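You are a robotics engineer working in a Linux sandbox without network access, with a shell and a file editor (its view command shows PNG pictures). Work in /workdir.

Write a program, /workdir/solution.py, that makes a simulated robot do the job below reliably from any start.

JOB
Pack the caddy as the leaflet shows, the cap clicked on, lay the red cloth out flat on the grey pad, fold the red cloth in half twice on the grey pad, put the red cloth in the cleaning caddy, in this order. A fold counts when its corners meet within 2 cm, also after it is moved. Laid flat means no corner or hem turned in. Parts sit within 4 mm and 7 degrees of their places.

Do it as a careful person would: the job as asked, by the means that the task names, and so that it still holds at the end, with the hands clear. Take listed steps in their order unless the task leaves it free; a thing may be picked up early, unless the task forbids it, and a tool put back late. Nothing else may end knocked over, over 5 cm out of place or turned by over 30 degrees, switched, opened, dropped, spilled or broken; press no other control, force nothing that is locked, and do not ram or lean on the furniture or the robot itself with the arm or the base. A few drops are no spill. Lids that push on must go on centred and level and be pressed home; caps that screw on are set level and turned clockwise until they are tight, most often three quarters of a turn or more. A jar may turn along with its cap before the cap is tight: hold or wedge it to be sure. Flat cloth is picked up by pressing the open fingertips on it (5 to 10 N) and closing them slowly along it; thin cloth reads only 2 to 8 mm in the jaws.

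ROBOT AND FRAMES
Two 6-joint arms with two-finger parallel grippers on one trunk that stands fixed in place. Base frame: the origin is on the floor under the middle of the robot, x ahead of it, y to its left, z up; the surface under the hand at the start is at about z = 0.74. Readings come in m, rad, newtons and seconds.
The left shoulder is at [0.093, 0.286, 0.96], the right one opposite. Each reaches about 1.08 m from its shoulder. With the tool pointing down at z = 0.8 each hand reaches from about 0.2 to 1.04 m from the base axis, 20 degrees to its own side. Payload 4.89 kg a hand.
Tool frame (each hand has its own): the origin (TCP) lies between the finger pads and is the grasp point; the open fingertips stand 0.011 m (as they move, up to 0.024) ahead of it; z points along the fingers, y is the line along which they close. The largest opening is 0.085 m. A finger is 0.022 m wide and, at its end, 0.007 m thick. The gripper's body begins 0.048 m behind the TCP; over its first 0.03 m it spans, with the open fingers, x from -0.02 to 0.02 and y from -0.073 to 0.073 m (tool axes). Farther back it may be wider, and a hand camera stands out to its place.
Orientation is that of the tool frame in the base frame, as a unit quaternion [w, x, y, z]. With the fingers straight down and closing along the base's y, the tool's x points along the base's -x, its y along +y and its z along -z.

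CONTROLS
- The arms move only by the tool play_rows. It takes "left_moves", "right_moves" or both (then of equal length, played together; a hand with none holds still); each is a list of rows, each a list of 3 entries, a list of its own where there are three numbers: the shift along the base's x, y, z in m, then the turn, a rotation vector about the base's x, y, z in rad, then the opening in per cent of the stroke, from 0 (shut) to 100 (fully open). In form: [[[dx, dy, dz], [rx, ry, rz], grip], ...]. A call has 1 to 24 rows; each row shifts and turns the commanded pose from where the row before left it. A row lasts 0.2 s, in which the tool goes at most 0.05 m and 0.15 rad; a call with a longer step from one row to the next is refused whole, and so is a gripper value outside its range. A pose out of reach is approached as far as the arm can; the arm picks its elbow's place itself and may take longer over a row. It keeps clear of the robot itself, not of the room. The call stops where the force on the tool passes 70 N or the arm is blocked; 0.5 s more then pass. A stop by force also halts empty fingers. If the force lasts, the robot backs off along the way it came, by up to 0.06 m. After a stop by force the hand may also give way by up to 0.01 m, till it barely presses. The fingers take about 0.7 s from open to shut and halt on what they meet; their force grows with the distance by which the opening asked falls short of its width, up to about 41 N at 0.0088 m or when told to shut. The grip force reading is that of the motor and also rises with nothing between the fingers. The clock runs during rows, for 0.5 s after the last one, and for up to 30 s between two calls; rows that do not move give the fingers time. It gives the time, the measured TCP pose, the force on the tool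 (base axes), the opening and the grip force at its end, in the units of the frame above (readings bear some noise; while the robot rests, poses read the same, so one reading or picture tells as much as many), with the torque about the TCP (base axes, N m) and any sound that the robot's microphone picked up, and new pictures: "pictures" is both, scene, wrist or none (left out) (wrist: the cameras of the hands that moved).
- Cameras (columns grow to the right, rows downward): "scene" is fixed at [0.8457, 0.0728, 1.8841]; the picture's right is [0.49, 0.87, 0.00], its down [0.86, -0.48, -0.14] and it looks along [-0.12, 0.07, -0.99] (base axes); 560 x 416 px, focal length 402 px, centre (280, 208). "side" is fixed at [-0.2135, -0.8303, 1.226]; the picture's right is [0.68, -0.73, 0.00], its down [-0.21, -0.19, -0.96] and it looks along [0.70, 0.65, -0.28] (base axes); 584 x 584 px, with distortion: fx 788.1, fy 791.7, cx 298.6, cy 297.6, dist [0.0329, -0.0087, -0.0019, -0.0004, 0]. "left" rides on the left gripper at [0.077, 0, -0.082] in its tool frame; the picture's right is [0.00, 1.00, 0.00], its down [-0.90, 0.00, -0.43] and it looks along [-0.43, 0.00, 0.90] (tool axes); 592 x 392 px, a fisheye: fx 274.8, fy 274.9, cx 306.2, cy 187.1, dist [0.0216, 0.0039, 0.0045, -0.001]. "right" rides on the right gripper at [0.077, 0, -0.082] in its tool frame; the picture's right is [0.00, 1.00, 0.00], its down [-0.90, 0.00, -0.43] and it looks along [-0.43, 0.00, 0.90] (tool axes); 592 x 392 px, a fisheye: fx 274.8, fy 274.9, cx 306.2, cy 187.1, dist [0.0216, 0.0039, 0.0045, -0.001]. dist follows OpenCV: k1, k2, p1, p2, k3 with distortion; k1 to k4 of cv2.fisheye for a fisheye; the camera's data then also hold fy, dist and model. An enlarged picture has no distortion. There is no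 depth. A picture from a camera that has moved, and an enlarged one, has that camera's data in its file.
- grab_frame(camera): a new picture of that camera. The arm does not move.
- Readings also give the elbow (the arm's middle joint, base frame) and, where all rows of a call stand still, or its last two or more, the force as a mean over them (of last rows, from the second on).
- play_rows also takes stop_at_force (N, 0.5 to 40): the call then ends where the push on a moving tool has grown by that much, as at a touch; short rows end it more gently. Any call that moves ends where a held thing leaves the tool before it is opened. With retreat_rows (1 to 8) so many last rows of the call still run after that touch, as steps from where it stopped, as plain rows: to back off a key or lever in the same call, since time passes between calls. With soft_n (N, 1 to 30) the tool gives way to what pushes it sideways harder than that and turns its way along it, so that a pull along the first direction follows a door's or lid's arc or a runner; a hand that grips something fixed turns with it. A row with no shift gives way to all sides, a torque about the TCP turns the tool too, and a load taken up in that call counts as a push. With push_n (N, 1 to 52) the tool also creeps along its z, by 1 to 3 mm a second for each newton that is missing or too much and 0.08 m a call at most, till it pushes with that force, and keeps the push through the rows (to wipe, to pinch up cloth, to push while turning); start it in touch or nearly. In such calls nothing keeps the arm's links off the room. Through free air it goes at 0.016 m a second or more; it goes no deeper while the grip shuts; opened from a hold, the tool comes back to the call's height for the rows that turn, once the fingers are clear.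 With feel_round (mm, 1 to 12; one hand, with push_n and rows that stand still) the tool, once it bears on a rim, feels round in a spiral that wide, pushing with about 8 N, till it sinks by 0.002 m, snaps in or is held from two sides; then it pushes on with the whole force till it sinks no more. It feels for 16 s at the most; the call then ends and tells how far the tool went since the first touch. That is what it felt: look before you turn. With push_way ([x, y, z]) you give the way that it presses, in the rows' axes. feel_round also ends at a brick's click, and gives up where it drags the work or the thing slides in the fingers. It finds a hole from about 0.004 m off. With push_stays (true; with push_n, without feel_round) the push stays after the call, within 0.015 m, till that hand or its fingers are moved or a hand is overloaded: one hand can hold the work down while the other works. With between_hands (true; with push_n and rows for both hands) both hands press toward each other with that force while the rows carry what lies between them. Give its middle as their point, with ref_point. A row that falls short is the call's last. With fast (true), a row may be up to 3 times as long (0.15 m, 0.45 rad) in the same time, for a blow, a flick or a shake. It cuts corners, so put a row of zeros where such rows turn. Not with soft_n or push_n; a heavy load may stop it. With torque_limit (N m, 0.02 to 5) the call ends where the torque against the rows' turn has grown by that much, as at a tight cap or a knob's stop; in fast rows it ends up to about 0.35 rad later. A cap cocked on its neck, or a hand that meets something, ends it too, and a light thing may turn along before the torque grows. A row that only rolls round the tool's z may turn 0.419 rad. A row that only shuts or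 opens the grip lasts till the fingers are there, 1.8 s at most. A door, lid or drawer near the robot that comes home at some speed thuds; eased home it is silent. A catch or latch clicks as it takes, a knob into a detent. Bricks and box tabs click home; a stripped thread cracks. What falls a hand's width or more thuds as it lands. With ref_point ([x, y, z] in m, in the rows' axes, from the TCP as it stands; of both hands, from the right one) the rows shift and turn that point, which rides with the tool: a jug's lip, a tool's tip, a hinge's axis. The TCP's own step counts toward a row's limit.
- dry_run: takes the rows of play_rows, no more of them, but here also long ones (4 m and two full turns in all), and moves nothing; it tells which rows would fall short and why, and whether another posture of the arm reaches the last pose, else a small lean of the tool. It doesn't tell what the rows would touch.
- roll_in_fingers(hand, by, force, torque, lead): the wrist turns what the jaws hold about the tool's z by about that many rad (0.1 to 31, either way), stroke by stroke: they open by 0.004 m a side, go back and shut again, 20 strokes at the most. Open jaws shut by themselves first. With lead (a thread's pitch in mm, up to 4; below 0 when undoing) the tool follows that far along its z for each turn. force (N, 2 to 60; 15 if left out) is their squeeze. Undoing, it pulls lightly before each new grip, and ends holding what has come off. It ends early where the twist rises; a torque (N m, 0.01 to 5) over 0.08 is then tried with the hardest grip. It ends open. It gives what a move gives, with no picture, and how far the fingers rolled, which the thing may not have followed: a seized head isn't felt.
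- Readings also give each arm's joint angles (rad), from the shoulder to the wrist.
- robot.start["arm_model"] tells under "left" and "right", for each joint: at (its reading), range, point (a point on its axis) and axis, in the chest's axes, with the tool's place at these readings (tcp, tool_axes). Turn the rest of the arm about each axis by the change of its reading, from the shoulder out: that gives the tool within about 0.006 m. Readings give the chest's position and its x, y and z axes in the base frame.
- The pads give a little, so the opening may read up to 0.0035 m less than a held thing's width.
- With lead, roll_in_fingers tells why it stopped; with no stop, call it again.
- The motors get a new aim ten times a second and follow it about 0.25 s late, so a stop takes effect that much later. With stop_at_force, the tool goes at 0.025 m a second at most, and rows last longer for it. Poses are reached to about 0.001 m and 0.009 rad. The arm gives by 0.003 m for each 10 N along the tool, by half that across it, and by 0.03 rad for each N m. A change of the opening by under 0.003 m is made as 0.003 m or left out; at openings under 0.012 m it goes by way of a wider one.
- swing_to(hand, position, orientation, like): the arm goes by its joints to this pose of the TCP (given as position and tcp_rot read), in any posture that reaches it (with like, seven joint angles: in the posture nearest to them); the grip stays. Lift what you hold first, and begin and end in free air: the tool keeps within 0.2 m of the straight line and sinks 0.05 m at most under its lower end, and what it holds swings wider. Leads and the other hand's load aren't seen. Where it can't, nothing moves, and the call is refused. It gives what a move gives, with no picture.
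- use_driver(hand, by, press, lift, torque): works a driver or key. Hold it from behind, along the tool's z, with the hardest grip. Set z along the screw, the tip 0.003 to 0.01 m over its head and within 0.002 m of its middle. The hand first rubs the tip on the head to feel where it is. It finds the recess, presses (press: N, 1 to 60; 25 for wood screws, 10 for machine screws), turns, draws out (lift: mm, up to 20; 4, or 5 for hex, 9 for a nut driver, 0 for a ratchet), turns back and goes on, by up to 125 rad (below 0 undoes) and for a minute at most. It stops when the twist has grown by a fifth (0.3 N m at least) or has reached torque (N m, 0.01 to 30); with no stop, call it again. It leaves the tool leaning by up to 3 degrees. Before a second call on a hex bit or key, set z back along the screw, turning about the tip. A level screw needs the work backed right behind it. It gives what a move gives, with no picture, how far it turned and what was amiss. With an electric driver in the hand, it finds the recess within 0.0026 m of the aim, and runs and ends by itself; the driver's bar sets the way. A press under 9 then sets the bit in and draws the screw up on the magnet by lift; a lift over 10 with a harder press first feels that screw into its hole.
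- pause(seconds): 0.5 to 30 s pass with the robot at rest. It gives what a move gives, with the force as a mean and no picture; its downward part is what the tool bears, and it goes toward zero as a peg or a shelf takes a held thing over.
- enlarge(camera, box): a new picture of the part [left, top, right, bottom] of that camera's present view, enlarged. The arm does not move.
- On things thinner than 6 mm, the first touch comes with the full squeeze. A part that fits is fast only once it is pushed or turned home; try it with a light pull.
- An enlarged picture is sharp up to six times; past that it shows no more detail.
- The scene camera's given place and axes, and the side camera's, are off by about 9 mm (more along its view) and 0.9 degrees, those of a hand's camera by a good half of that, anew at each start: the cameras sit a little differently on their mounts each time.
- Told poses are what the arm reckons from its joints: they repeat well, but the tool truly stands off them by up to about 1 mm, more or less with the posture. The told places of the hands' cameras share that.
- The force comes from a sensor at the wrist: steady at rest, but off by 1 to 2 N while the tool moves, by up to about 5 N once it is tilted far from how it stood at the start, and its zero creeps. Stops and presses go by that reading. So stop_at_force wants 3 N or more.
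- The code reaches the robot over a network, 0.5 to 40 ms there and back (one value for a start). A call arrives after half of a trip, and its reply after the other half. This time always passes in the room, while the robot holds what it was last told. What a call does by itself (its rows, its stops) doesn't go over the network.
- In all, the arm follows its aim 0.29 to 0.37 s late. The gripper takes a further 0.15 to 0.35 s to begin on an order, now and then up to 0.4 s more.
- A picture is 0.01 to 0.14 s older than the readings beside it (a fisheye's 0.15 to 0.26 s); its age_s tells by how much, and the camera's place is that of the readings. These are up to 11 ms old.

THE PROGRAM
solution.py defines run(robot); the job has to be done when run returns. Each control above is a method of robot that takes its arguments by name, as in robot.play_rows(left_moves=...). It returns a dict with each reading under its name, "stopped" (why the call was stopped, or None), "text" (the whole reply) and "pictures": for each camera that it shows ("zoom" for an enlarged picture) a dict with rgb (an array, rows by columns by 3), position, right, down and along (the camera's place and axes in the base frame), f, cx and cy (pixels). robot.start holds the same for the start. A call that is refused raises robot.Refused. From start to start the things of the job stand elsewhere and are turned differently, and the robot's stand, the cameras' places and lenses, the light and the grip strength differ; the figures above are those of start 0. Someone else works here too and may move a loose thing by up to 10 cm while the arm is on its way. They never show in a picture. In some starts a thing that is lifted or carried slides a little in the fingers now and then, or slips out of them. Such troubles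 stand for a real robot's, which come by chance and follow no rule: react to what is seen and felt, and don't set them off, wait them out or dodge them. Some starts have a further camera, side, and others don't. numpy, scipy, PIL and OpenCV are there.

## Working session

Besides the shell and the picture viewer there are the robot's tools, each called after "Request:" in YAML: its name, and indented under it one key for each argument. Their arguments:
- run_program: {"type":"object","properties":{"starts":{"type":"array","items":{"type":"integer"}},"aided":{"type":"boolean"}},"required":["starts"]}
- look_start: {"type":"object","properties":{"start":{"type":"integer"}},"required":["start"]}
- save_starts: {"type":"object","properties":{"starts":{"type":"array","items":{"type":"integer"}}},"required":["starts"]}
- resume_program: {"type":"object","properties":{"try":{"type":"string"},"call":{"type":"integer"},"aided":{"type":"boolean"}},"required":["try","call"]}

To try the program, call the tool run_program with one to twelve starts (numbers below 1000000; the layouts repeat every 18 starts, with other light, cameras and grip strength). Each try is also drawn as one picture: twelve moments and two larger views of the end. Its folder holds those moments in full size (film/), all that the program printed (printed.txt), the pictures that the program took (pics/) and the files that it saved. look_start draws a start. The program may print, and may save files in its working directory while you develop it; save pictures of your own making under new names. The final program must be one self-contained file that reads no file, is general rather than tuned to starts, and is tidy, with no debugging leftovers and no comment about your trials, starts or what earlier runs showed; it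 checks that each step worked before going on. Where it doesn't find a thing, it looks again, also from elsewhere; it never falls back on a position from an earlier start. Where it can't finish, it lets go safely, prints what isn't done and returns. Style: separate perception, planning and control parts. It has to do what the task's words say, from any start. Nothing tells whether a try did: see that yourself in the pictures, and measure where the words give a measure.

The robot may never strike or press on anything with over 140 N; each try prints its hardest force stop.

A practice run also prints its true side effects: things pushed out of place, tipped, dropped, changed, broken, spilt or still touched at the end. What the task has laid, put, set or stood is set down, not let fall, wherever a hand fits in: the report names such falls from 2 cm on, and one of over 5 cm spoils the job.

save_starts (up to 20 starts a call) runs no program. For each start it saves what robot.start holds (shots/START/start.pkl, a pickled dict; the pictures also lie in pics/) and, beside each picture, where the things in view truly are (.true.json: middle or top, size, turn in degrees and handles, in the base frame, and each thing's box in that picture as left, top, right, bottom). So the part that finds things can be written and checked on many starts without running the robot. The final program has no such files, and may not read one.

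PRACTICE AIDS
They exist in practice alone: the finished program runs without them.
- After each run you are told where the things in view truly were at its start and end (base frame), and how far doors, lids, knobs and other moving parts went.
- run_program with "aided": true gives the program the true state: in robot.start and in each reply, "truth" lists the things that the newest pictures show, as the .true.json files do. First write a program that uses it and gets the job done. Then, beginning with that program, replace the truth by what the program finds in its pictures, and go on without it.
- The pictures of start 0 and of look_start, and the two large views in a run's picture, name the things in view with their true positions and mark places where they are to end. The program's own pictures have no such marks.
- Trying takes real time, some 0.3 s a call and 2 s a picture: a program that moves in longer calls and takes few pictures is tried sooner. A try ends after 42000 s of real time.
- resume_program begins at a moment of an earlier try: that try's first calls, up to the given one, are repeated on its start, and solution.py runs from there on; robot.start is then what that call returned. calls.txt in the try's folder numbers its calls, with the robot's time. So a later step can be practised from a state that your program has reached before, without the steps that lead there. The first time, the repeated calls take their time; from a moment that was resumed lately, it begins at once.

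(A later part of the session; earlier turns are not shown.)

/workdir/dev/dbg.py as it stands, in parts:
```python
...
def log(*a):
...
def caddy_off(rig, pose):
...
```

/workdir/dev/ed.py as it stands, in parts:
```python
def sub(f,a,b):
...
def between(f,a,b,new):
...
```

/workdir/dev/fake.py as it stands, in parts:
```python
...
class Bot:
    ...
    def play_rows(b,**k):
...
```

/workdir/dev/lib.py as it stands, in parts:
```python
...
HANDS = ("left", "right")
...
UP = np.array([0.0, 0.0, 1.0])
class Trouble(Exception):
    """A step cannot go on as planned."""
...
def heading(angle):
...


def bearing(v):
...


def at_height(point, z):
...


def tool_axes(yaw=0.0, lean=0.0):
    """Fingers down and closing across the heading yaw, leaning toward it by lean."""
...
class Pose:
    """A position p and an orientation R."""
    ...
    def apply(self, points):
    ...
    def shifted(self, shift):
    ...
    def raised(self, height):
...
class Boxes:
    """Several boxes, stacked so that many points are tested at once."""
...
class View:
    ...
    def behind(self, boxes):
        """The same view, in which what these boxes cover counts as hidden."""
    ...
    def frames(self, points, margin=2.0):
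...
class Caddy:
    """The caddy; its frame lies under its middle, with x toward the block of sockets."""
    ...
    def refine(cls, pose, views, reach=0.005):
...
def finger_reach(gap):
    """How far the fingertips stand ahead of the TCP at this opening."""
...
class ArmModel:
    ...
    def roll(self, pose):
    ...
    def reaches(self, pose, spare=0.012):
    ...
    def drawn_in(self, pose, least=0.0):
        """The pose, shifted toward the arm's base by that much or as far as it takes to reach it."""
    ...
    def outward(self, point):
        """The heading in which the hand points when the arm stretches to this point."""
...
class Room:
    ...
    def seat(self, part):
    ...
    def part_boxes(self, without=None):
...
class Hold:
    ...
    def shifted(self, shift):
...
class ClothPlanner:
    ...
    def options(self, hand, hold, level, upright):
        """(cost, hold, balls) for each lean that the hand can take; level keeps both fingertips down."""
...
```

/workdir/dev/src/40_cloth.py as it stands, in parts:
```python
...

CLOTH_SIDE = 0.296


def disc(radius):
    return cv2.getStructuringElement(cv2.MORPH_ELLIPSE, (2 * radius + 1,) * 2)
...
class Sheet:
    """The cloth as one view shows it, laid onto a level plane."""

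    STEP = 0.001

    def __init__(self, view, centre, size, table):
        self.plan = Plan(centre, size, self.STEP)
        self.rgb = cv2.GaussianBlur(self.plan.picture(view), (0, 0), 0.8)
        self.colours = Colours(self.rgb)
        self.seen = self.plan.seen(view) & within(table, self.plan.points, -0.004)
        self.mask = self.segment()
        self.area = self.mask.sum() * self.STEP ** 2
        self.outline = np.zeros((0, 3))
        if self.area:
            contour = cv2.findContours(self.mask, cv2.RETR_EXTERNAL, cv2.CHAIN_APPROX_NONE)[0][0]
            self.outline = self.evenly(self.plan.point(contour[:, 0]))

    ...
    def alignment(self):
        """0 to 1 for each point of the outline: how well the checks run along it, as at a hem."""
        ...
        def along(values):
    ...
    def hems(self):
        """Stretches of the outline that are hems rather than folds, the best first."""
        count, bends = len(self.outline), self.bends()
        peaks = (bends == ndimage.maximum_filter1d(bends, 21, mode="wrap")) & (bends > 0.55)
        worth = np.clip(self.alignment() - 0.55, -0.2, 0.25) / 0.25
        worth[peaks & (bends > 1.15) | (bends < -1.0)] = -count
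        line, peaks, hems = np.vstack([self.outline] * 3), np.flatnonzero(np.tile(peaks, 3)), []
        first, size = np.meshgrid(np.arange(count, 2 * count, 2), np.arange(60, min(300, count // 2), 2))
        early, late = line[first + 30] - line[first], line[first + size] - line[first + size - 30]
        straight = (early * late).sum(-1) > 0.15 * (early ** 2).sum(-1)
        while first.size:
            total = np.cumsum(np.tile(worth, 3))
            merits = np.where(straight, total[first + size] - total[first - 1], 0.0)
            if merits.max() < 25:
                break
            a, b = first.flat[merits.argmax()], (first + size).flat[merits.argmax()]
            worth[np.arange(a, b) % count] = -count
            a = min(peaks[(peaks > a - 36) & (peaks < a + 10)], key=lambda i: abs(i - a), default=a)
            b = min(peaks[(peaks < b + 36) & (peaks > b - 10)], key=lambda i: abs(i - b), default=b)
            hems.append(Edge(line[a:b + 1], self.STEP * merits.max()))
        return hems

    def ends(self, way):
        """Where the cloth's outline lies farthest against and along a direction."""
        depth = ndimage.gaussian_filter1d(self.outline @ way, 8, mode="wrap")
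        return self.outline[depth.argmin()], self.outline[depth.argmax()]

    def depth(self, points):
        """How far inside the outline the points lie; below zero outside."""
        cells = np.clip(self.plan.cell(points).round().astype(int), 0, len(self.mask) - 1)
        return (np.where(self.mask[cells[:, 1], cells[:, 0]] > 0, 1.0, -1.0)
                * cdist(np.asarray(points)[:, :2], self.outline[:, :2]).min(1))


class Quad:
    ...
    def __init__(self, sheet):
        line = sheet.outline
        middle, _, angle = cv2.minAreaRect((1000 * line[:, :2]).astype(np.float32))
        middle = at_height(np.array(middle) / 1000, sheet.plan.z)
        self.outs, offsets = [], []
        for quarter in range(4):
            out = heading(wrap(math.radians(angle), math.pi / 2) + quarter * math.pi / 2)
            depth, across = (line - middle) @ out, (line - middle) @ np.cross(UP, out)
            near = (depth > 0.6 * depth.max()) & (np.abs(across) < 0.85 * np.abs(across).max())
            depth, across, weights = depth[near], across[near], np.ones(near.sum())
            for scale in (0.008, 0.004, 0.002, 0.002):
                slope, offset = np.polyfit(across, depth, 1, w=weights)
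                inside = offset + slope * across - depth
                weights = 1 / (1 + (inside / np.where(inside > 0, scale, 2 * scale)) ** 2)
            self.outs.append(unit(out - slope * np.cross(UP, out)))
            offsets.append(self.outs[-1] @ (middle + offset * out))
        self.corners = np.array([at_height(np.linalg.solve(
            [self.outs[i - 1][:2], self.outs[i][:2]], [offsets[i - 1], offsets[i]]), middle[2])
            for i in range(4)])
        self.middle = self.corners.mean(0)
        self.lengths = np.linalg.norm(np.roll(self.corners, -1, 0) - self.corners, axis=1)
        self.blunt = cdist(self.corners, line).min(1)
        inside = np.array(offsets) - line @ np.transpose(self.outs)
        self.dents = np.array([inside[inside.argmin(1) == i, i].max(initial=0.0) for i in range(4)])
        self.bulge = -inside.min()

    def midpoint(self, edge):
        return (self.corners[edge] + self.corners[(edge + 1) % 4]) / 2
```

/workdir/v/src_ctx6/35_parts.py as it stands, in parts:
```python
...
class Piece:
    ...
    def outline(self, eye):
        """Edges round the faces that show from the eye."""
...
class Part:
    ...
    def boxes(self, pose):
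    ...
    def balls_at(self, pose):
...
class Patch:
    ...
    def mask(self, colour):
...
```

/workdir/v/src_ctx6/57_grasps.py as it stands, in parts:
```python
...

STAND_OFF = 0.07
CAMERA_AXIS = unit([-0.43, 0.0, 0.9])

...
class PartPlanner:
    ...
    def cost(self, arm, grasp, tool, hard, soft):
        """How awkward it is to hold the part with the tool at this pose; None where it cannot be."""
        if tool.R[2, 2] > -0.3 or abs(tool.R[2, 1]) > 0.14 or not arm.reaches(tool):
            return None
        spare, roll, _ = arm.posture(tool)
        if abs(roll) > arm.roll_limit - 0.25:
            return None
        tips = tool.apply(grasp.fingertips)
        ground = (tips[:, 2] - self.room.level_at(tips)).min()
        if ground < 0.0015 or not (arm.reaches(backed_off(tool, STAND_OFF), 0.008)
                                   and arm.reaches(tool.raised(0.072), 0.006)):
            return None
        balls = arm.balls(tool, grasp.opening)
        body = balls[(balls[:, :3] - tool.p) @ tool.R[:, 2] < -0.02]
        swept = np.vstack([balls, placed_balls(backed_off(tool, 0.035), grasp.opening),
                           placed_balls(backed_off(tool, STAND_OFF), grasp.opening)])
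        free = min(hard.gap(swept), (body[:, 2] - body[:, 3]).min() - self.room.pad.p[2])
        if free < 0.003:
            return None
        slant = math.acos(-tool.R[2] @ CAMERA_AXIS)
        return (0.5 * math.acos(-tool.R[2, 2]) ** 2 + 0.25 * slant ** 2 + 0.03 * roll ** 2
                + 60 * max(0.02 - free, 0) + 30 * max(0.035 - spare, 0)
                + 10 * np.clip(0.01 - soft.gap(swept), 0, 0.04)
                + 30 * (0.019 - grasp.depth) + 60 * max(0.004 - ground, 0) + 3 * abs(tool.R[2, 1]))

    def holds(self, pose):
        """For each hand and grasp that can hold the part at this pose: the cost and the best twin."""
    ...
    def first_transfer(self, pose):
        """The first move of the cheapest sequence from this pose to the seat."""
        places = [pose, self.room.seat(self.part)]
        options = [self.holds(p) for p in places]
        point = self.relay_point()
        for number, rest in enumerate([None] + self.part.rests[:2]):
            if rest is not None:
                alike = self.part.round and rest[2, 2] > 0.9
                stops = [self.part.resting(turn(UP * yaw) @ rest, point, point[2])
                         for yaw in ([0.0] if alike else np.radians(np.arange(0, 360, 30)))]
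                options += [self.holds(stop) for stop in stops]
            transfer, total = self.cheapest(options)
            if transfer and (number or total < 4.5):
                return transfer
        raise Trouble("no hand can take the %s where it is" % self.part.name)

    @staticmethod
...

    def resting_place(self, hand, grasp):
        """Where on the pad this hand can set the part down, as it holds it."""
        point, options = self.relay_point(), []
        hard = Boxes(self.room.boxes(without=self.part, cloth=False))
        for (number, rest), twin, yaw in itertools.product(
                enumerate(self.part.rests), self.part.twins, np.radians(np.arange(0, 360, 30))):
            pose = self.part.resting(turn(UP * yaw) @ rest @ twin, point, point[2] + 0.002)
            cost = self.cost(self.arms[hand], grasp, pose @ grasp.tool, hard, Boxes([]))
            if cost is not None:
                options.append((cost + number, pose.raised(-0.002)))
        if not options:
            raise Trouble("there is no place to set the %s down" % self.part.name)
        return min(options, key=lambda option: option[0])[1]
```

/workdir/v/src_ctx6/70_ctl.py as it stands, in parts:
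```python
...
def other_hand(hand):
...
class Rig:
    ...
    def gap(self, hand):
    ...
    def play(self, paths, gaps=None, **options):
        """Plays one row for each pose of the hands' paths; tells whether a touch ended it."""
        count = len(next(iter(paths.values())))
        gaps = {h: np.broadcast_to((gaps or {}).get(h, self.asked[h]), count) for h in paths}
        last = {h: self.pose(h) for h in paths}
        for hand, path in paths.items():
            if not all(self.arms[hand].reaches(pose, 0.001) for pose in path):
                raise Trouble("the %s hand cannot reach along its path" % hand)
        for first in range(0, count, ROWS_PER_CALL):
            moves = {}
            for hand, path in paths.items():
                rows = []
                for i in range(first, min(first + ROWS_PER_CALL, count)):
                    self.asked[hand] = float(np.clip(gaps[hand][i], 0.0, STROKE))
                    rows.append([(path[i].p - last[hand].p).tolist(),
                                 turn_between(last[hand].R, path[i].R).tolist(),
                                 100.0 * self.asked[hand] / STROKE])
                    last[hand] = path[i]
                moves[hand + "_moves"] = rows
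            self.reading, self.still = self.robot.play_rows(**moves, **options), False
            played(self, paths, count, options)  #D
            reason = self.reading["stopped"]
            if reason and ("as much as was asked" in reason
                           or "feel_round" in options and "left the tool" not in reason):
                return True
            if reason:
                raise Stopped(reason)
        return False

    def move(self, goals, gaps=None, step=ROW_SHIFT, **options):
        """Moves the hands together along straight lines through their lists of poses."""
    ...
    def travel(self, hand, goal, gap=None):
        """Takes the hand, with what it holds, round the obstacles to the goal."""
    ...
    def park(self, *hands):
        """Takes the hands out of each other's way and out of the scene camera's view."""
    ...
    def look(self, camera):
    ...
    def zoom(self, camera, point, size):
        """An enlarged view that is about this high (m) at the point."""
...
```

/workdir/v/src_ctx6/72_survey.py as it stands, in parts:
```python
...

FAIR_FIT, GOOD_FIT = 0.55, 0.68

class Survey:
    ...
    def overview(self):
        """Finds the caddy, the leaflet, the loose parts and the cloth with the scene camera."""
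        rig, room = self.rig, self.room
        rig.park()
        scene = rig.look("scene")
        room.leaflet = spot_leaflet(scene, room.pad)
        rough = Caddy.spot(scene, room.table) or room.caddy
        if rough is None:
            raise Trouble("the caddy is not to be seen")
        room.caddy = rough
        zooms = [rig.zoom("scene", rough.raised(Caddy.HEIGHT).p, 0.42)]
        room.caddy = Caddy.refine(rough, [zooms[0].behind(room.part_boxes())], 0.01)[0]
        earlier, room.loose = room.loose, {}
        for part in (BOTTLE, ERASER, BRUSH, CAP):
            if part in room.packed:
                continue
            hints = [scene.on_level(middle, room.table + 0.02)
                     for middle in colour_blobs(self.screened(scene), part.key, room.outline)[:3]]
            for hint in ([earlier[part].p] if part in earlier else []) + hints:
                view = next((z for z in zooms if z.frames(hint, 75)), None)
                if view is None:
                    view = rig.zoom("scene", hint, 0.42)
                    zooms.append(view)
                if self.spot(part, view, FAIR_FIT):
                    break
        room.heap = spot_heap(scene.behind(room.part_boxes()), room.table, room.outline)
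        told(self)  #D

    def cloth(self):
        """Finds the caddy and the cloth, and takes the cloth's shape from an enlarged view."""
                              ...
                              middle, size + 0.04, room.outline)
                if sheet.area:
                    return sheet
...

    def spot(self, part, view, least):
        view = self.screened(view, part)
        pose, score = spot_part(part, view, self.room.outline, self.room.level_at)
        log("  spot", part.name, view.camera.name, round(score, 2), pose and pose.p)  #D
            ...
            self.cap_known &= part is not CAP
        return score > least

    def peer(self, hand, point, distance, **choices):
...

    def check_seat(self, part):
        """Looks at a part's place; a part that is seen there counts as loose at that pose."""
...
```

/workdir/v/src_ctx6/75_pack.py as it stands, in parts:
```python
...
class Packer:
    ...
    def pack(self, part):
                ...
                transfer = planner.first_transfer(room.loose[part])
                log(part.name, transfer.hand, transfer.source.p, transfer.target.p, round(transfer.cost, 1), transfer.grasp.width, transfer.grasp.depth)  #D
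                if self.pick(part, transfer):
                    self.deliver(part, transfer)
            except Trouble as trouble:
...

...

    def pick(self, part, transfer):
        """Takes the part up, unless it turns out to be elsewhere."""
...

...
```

View /workdir/v/a.png

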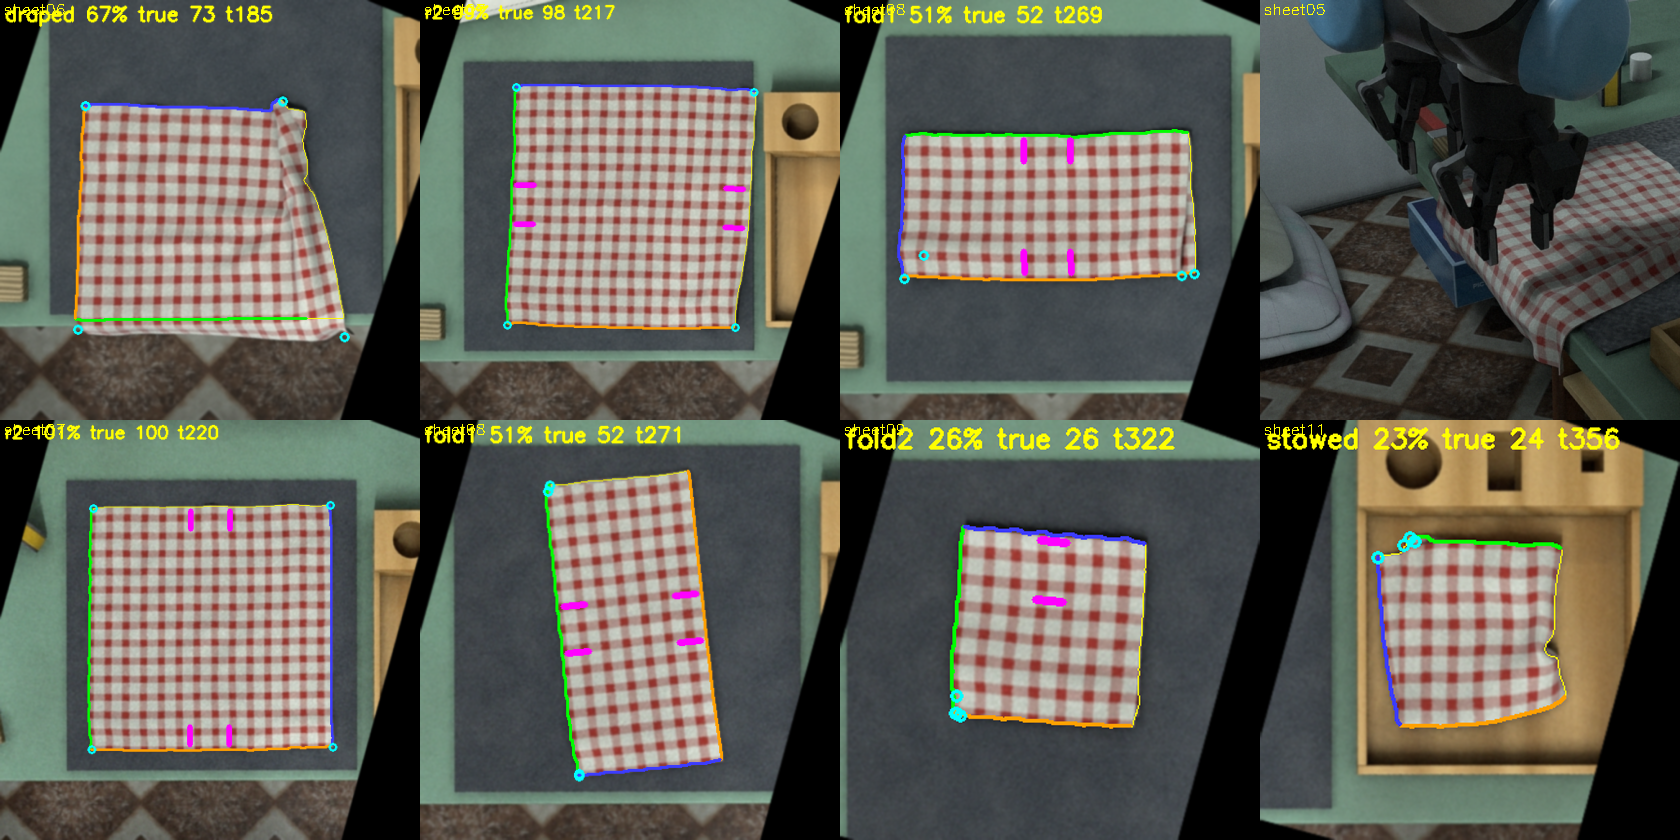

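```bash
cd /workdir/dev; cat > /tmp/p.py <<'EOF'
from ed import *
# ---- perception
sub('40_cloth.py','''        straight = (early * late).sum(-1) > 0.15 * (early ** 2).sum(-1)
''','''        least = 0.7 if self.share > 0.35 else 0.15
        straight = (early * late).sum(-1) > least * (early ** 2).sum(-1)
''')
sub('40_cloth.py','''        self.area = self.mask.sum() * self.STEP ** 2
        self.outline = np.zeros((0, 3))
        if self.area:
''','''        self.share = self.mask.sum() * (self.STEP / CLOTH_SIDE) ** 2
        self.outline = np.zeros((0, 3))
        if self.share:
''')
sub('40_cloth.py','"""The cloth as one view shows it, laid onto a level plane."""','"""The cloth as one view shows it, laid onto a level plane; share is how much of it lies open."""')
between('40_cloth.py','    def ends(self, way):','    def depth(','''    def tips(self, shunned=None):
        """Where the outline juts out; first what looks like a corner and is far from the shunned point."""
        bends, aligned = self.bends(25), self.alignment()
        peaks = np.flatnonzero((bends == ndimage.maximum_filter1d(bends, 41, mode="wrap")) & (bends > 0.5))
        scores = np.minimum(bends, 1.6) + np.roll(aligned, 28) + np.roll(aligned, -28)
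        if shunned is not None:
            scores += 10 * np.linalg.norm(self.outline - shunned, axis=1)
        return self.outline[peaks[np.argsort(-scores[peaks])]]

    def ends(self):
        """The two points of the outline that lie farthest apart."""
        points = self.outline[::3]
        return points[list(np.unravel_index(cdist(points, points).argmax(), (len(points),) * 2))]

''')
sub('40_cloth.py','''        line = sheet.outline
        middle, _, angle''','''        self.sheet, line = sheet, sheet.outline
        middle, _, angle''')
sub('40_cloth.py','''        return (self.corners[edge] + self.corners[(edge + 1) % 4]) / 2
''','''        return (self.corners[edge] + self.corners[(edge + 1) % 4]) / 2

    def flaw(self, folds):
        """Why this is not the whole cloth, lying neatly and folded across these edges; None if it is."""
        wanted = np.full(4, CLOTH_SIDE)
        for edge in folds:
            wanted[[(edge - 1) % 4, (edge + 1) % 4]] /= 2
        under, over, ragged = TOLERANCES[len(folds)]
        if (wanted - self.lengths).max() > under or (self.lengths - wanted).max() > over:
            return "its sides measure %s mm" % np.round(1000 * self.lengths).astype(int).tolist()
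        if max(self.dents.max(), self.bulge, self.blunt.max() - 0.003) > ragged:
            return "its outline is ragged"
        return None
''')
sub('40_cloth.py','CLOTH_SIDE = 0.296\n','''CLOTH_SIDE = 0.296
# With no, one and two folds: by how much a side may be short or long, and the outline uneven.
TOLERANCES = ((0.008, 0.012, 0.007), (0.008, 0.013, 0.008), (0.012, 0.015, 0.012))
''')
sub('72_survey.py','if sheet.area:','if sheet.share:')
between('72_survey.py','''            for hint in ([earlier[part].p]''','        room.heap = spot_heap','''            best = FAIR_FIT
            for hint in ([earlier[part].p] if part in earlier else []) + hints:
                view = next((z for z in zooms if z.frames(hint, 75)), None)
                if view is None:
                    view = rig.zoom("scene", hint, 0.42)
                    zooms.append(view)
                best = max(best, self.spot(part, view, best))
                if best > SURE_FIT:
                    break
''')
sub('72_survey.py','FAIR_FIT, GOOD_FIT = 0.55, 0.68','FAIR_FIT, GOOD_FIT, SURE_FIT = 0.55, 0.68, 0.79')
sub('72_survey.py','''    def spot(self, part, view, least):
''','''    def spot(self, part, view, least):
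        """Seeks a part in a view and notes its pose if the fit passes least; returns the fit, or zero."""
''')
sub('72_survey.py','        return score > least\n','        return score if score > least else 0.0\n')
sub('72_survey.py','''    def check_seat(self, part):''','''    def track_caddy(self, screen):
        """Looks past the hands and a screen at the caddy; returns how its tray has shifted."""
        rig, room = self.rig, self.room
        before, screens = room.caddy, room.part_boxes() + [screen]
        pose, share = Caddy.refine(before, [rig.zoom("scene", before.p, 0.42).behind(screens)], 0.01)
        log("  tracked", round(share, 2), caddy_off(rig, pose))  #D
        if share < FAIR_FIT:
            guess = Caddy.spot(rig.look("scene"), room.table) or before
            pose, share = Caddy.refine(guess, [rig.zoom("scene", guess.p, 0.42).behind([screen])], 0.02)
            log("  tracked anew", round(share, 2), caddy_off(rig, pose))  #D
        if share > FAIR_FIT:
            room.caddy = pose
        return room.caddy.apply(Caddy.TRAY_MIDDLE) - before.apply(Caddy.TRAY_MIDDLE)

    def check_seat(self, part):''')
# ---- raking
sub('57_grasps.py','''        """The first move of the cheapest sequence from this pose to the seat."""''','''        """The first move of the cheapest sequence from this pose to the seat; None if there is none."""''')
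sub('57_grasps.py','''        options = [self.holds(p) for p in places]
''','''        options = [self.holds(p) for p in places]
        if not options[0]:
            return None
''')
sub('57_grasps.py','''        raise Trouble("no hand can take the %s where it is" % self.part.name)
''','''        return None
''')
sub('57_grasps.py','''    def resting_place(self''','''    def raking(self, pose):
        """A hand, and the poses between which its shut fingertips draw the part out of a tight place."""
        part, room = self.part, self.room
        hard, balls = Boxes(room.boxes(without=part, cloth=False)), part.balls_at(pose)
        top, home = (balls[:, 2] + balls[:, 3]).max(), bearing(room.pad.p - pose.p)
        rolls = part.round and abs(pose.R[2, 2]) < 0.5
        ways = sorted(np.arange(-2.0, 2.1, 0.25), key=lambda a: abs(a) + 2 * rolls * abs(
            heading(home + a) @ pose.R[:, 2]) - 30 * min(hard.gap(balls + np.append(0.05 * heading(home + a), 0.0)), 0.04))
        for way, lean, hand in itertools.product((heading(home + a) for a in ways[:6]),
                                                 np.arange(0.0, 1.1, 0.15), HANDS):
            point, arm = at_height(pose.p, top - 0.004), self.arms[hand]
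            if rolls:
                across = way - (way @ pose.R[:, 2]) * pose.R[:, 2]
                point += -0.35 * part.size[0] * across - 0.2 * part.size[0] * UP
            R = tool_axes(arm.outward(point), lean)
            tool = Pose(point - finger_reach(0.0) * R[:, 2], R)
            stages = [tool.raised(0.06), tool, tool.shifted(RAKE * way)]
            if all(arm.reaches(q, 0.006) and hard.gap(arm.balls(q, 0.0)) > 0.0 for q in stages):
                return hand, tool, way
        raise Trouble("no hand can take the %s where it is" % part.name)

    def resting_place(self''')
sub('57_grasps.py','STAND_OFF = 0.07\n','STAND_OFF, RAKE = 0.07, 0.05\n')
sub('75_pack.py','''                log(part.name, transfer.hand''','''                if transfer: log(part.name, transfer.hand''')
sub('75_pack.py','''                if self.pick(part, transfer):
''','''                if transfer is None:
                    self.rake(part, *planner.raking(room.loose[part]))
                elif self.pick(part, transfer):
''')
sub('75_pack.py','''    def pick(self, part, transfer):''','''    def rake(self, part, hand, tool, way):
        """Sets the shut fingertips on the part and draws it along."""
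        rig = self.rig
        log("  RAKE", hand, tool.p, way)  #D
        rig.park(other_hand(hand))
        rig.travel(hand, tool.raised(0.06), 0.0)
        rig.move({hand: tool.raised(0.025)}, step=0.01, stop_at_force=4.0)
        rig.move({hand: tool}, step=0.002, stop_at_force=4.0)
        rig.move({hand: rig.pose(hand).shifted(RAKE * way)}, step=0.004, stop_at_force=12.0)
        rig.move({hand: rig.arms[hand].drawn_in(rig.pose(hand).raised(0.06))})
        del self.room.loose[part]

    def pick(self, part, transfer):''')
sub('70_ctl.py','''            self.reading, self.still = self.robot.play_rows(**moves, **options), False
''','''            try:
                self.reading, self.still = self.robot.play_rows(**moves, **options), False
            except self.robot.Refused as refusal:
                raise Trouble("the robot refused a move: %s" % refusal) from refusal
''')
EOF
PYTHONPATH=. python3 /tmp/p.py; sed -n '1,75p' src/35_parts.py; grep -n "def within" -A6 src/*.py
```

```text
# ======================================================================================
# Perception: the loose parts
# ======================================================================================

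def lathe(*profile):
    """Corners of a solid of revolution about z, from pairs of radius and height."""
    angles = np.arange(32) * math.pi / 16
    return [[r * math.cos(a), r * math.sin(a), z] for r, z in profile for a in angles]


def brick(x, y, z):
    return list(itertools.product(x, y, z))


class Piece:
    """A convex piece of a part, of one colour; joined names the faces that others cover."""

    def __init__(self, corners, colour, tint=None, joined=(), label=(1.0, 1.0)):
        hull = ConvexHull(corners)
        self.corners, self.colour, self.tint, self.label = hull.points, colour, tint, label
        self.faces = hull.equations
        self.planes = np.unique(hull.equations.round(7), axis=0)
        self.bare = ~(self.faces[:, :3] @ np.reshape(joined, (-1, 3)).T > 0.999).any(1)
        self.face, slot = np.divmod(np.arange(3 * len(self.faces)), 3)
        self.neighbour = hull.neighbors[self.face, slot]
        self.apex, self.a, self.b = (hull.points[hull.simplices[self.face, (slot + k) % 3]]
                                     for k in range(3))

    def entry(self, eye, rays):
        """How far each ray runs from the eye to this piece; infinity where it misses."""
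        height = self.planes[:, :3] @ eye + self.planes[:, 3]
        slope = rays @ self.planes[:, :3].T
        slope[np.abs(slope) < 1e-9] = 1e-9
        reach = -height / slope
        enters = np.where(slope < 0, reach, 0.0).max(1)
        return np.where(enters < np.where(slope > 0, reach, np.inf).min(1), enters, np.inf)

    def outline(self, eye):
        """Edges round the faces that show from the eye."""
        shown = self.bare & (self.faces[:, :3] @ eye + self.faces[:, 3] > 0)
        rim = np.flatnonzero(shown[self.face] & ~shown[self.neighbour])
        lengths = np.linalg.norm(self.b[rim] - self.a[rim], axis=1)
        counts = np.ceil(lengths / 0.003).astype(int)
        share = np.concatenate([[]] + [(np.arange(n) + 0.5) / n for n in counts])[:, None]
        a, b, apex = (np.repeat(v[rim], counts, axis=0) for v in (self.a, self.b, self.apex))
        along = (b - a) / np.repeat(lengths, counts)[:, None]
        out = (a - apex) - along * ((a - apex) * along).sum(1, keepdims=True)
        points = a + share * (b - a)
        edges = Edges(points, along, out / np.linalg.norm(out, axis=1, keepdims=True), self.tint)
        return edges.only(~self.labelled(points))

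    def labelled(self, points):
        return (points[:, 2] > self.label[0]) & (points[:, 2] < self.label[1])


class Part:
    """A loose part; its frame lies in its middle, and z points up when it is in its place.

    rests lists the part's axes that can point up as it lies or stands, the wanted one first;
    grips lists (point, closing axis, width, squeeze) for the fingers; twins lists the turns that
    leave it as it is, or is None for a round part."""

    def __init__(self, name, pieces, rests, grips, twins):
        self.name, self.pieces, self.grips = name, pieces, grips
        self.round = twins is None
        self.twins = [turn(UP * k * math.pi / 12) for k in range(24)] if self.round else twins
        self.corners = np.vstack([p.corners for p in pieces])
        self.size = np.ptp(self.corners, axis=0)
        self.rests = [turn(unit(np.cross(up, UP) + [1e-9, 0, 0]) * math.acos(up[2])) for up in rests]
        self.key = pieces[0].colour
        grid = np.stack(np.meshgrid(*[np.linspace(-s / 2 + 0.006, s / 2 - 0.006, max(2, int(s / 0.011)))
                                      for s in self.size]), -1).reshape(-1, 3)
        depth = np.max([-(grid @ p.planes[:, :3].T + p.planes[:, 3]).max(1) for p in pieces], axis=0)
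        self.balls = np.column_stack([grid, np.full(len(grid), 0.007)])[depth > -0.003]

src/30_fixtures.py:165:def within(outline, points, margin=0.0):
src/30_fixtures.py-166-    return (np.asarray(points)[..., :2] @ outline[:, :2].T + outline[:, 2] < margin).all(-1)
src/30_fixtures.py-167-
src/30_fixtures.py-168-
src/30_fixtures.py-169-def spot_heap(view, table, outline):
src/30_fixtures.py-170-    """A box round the cloth, however it lies."""
src/30_fixtures.py-171-    plan = Plan(at_height(WORK_AREA[0], table + 0.015), WORK_AREA[1], 0.005)
```

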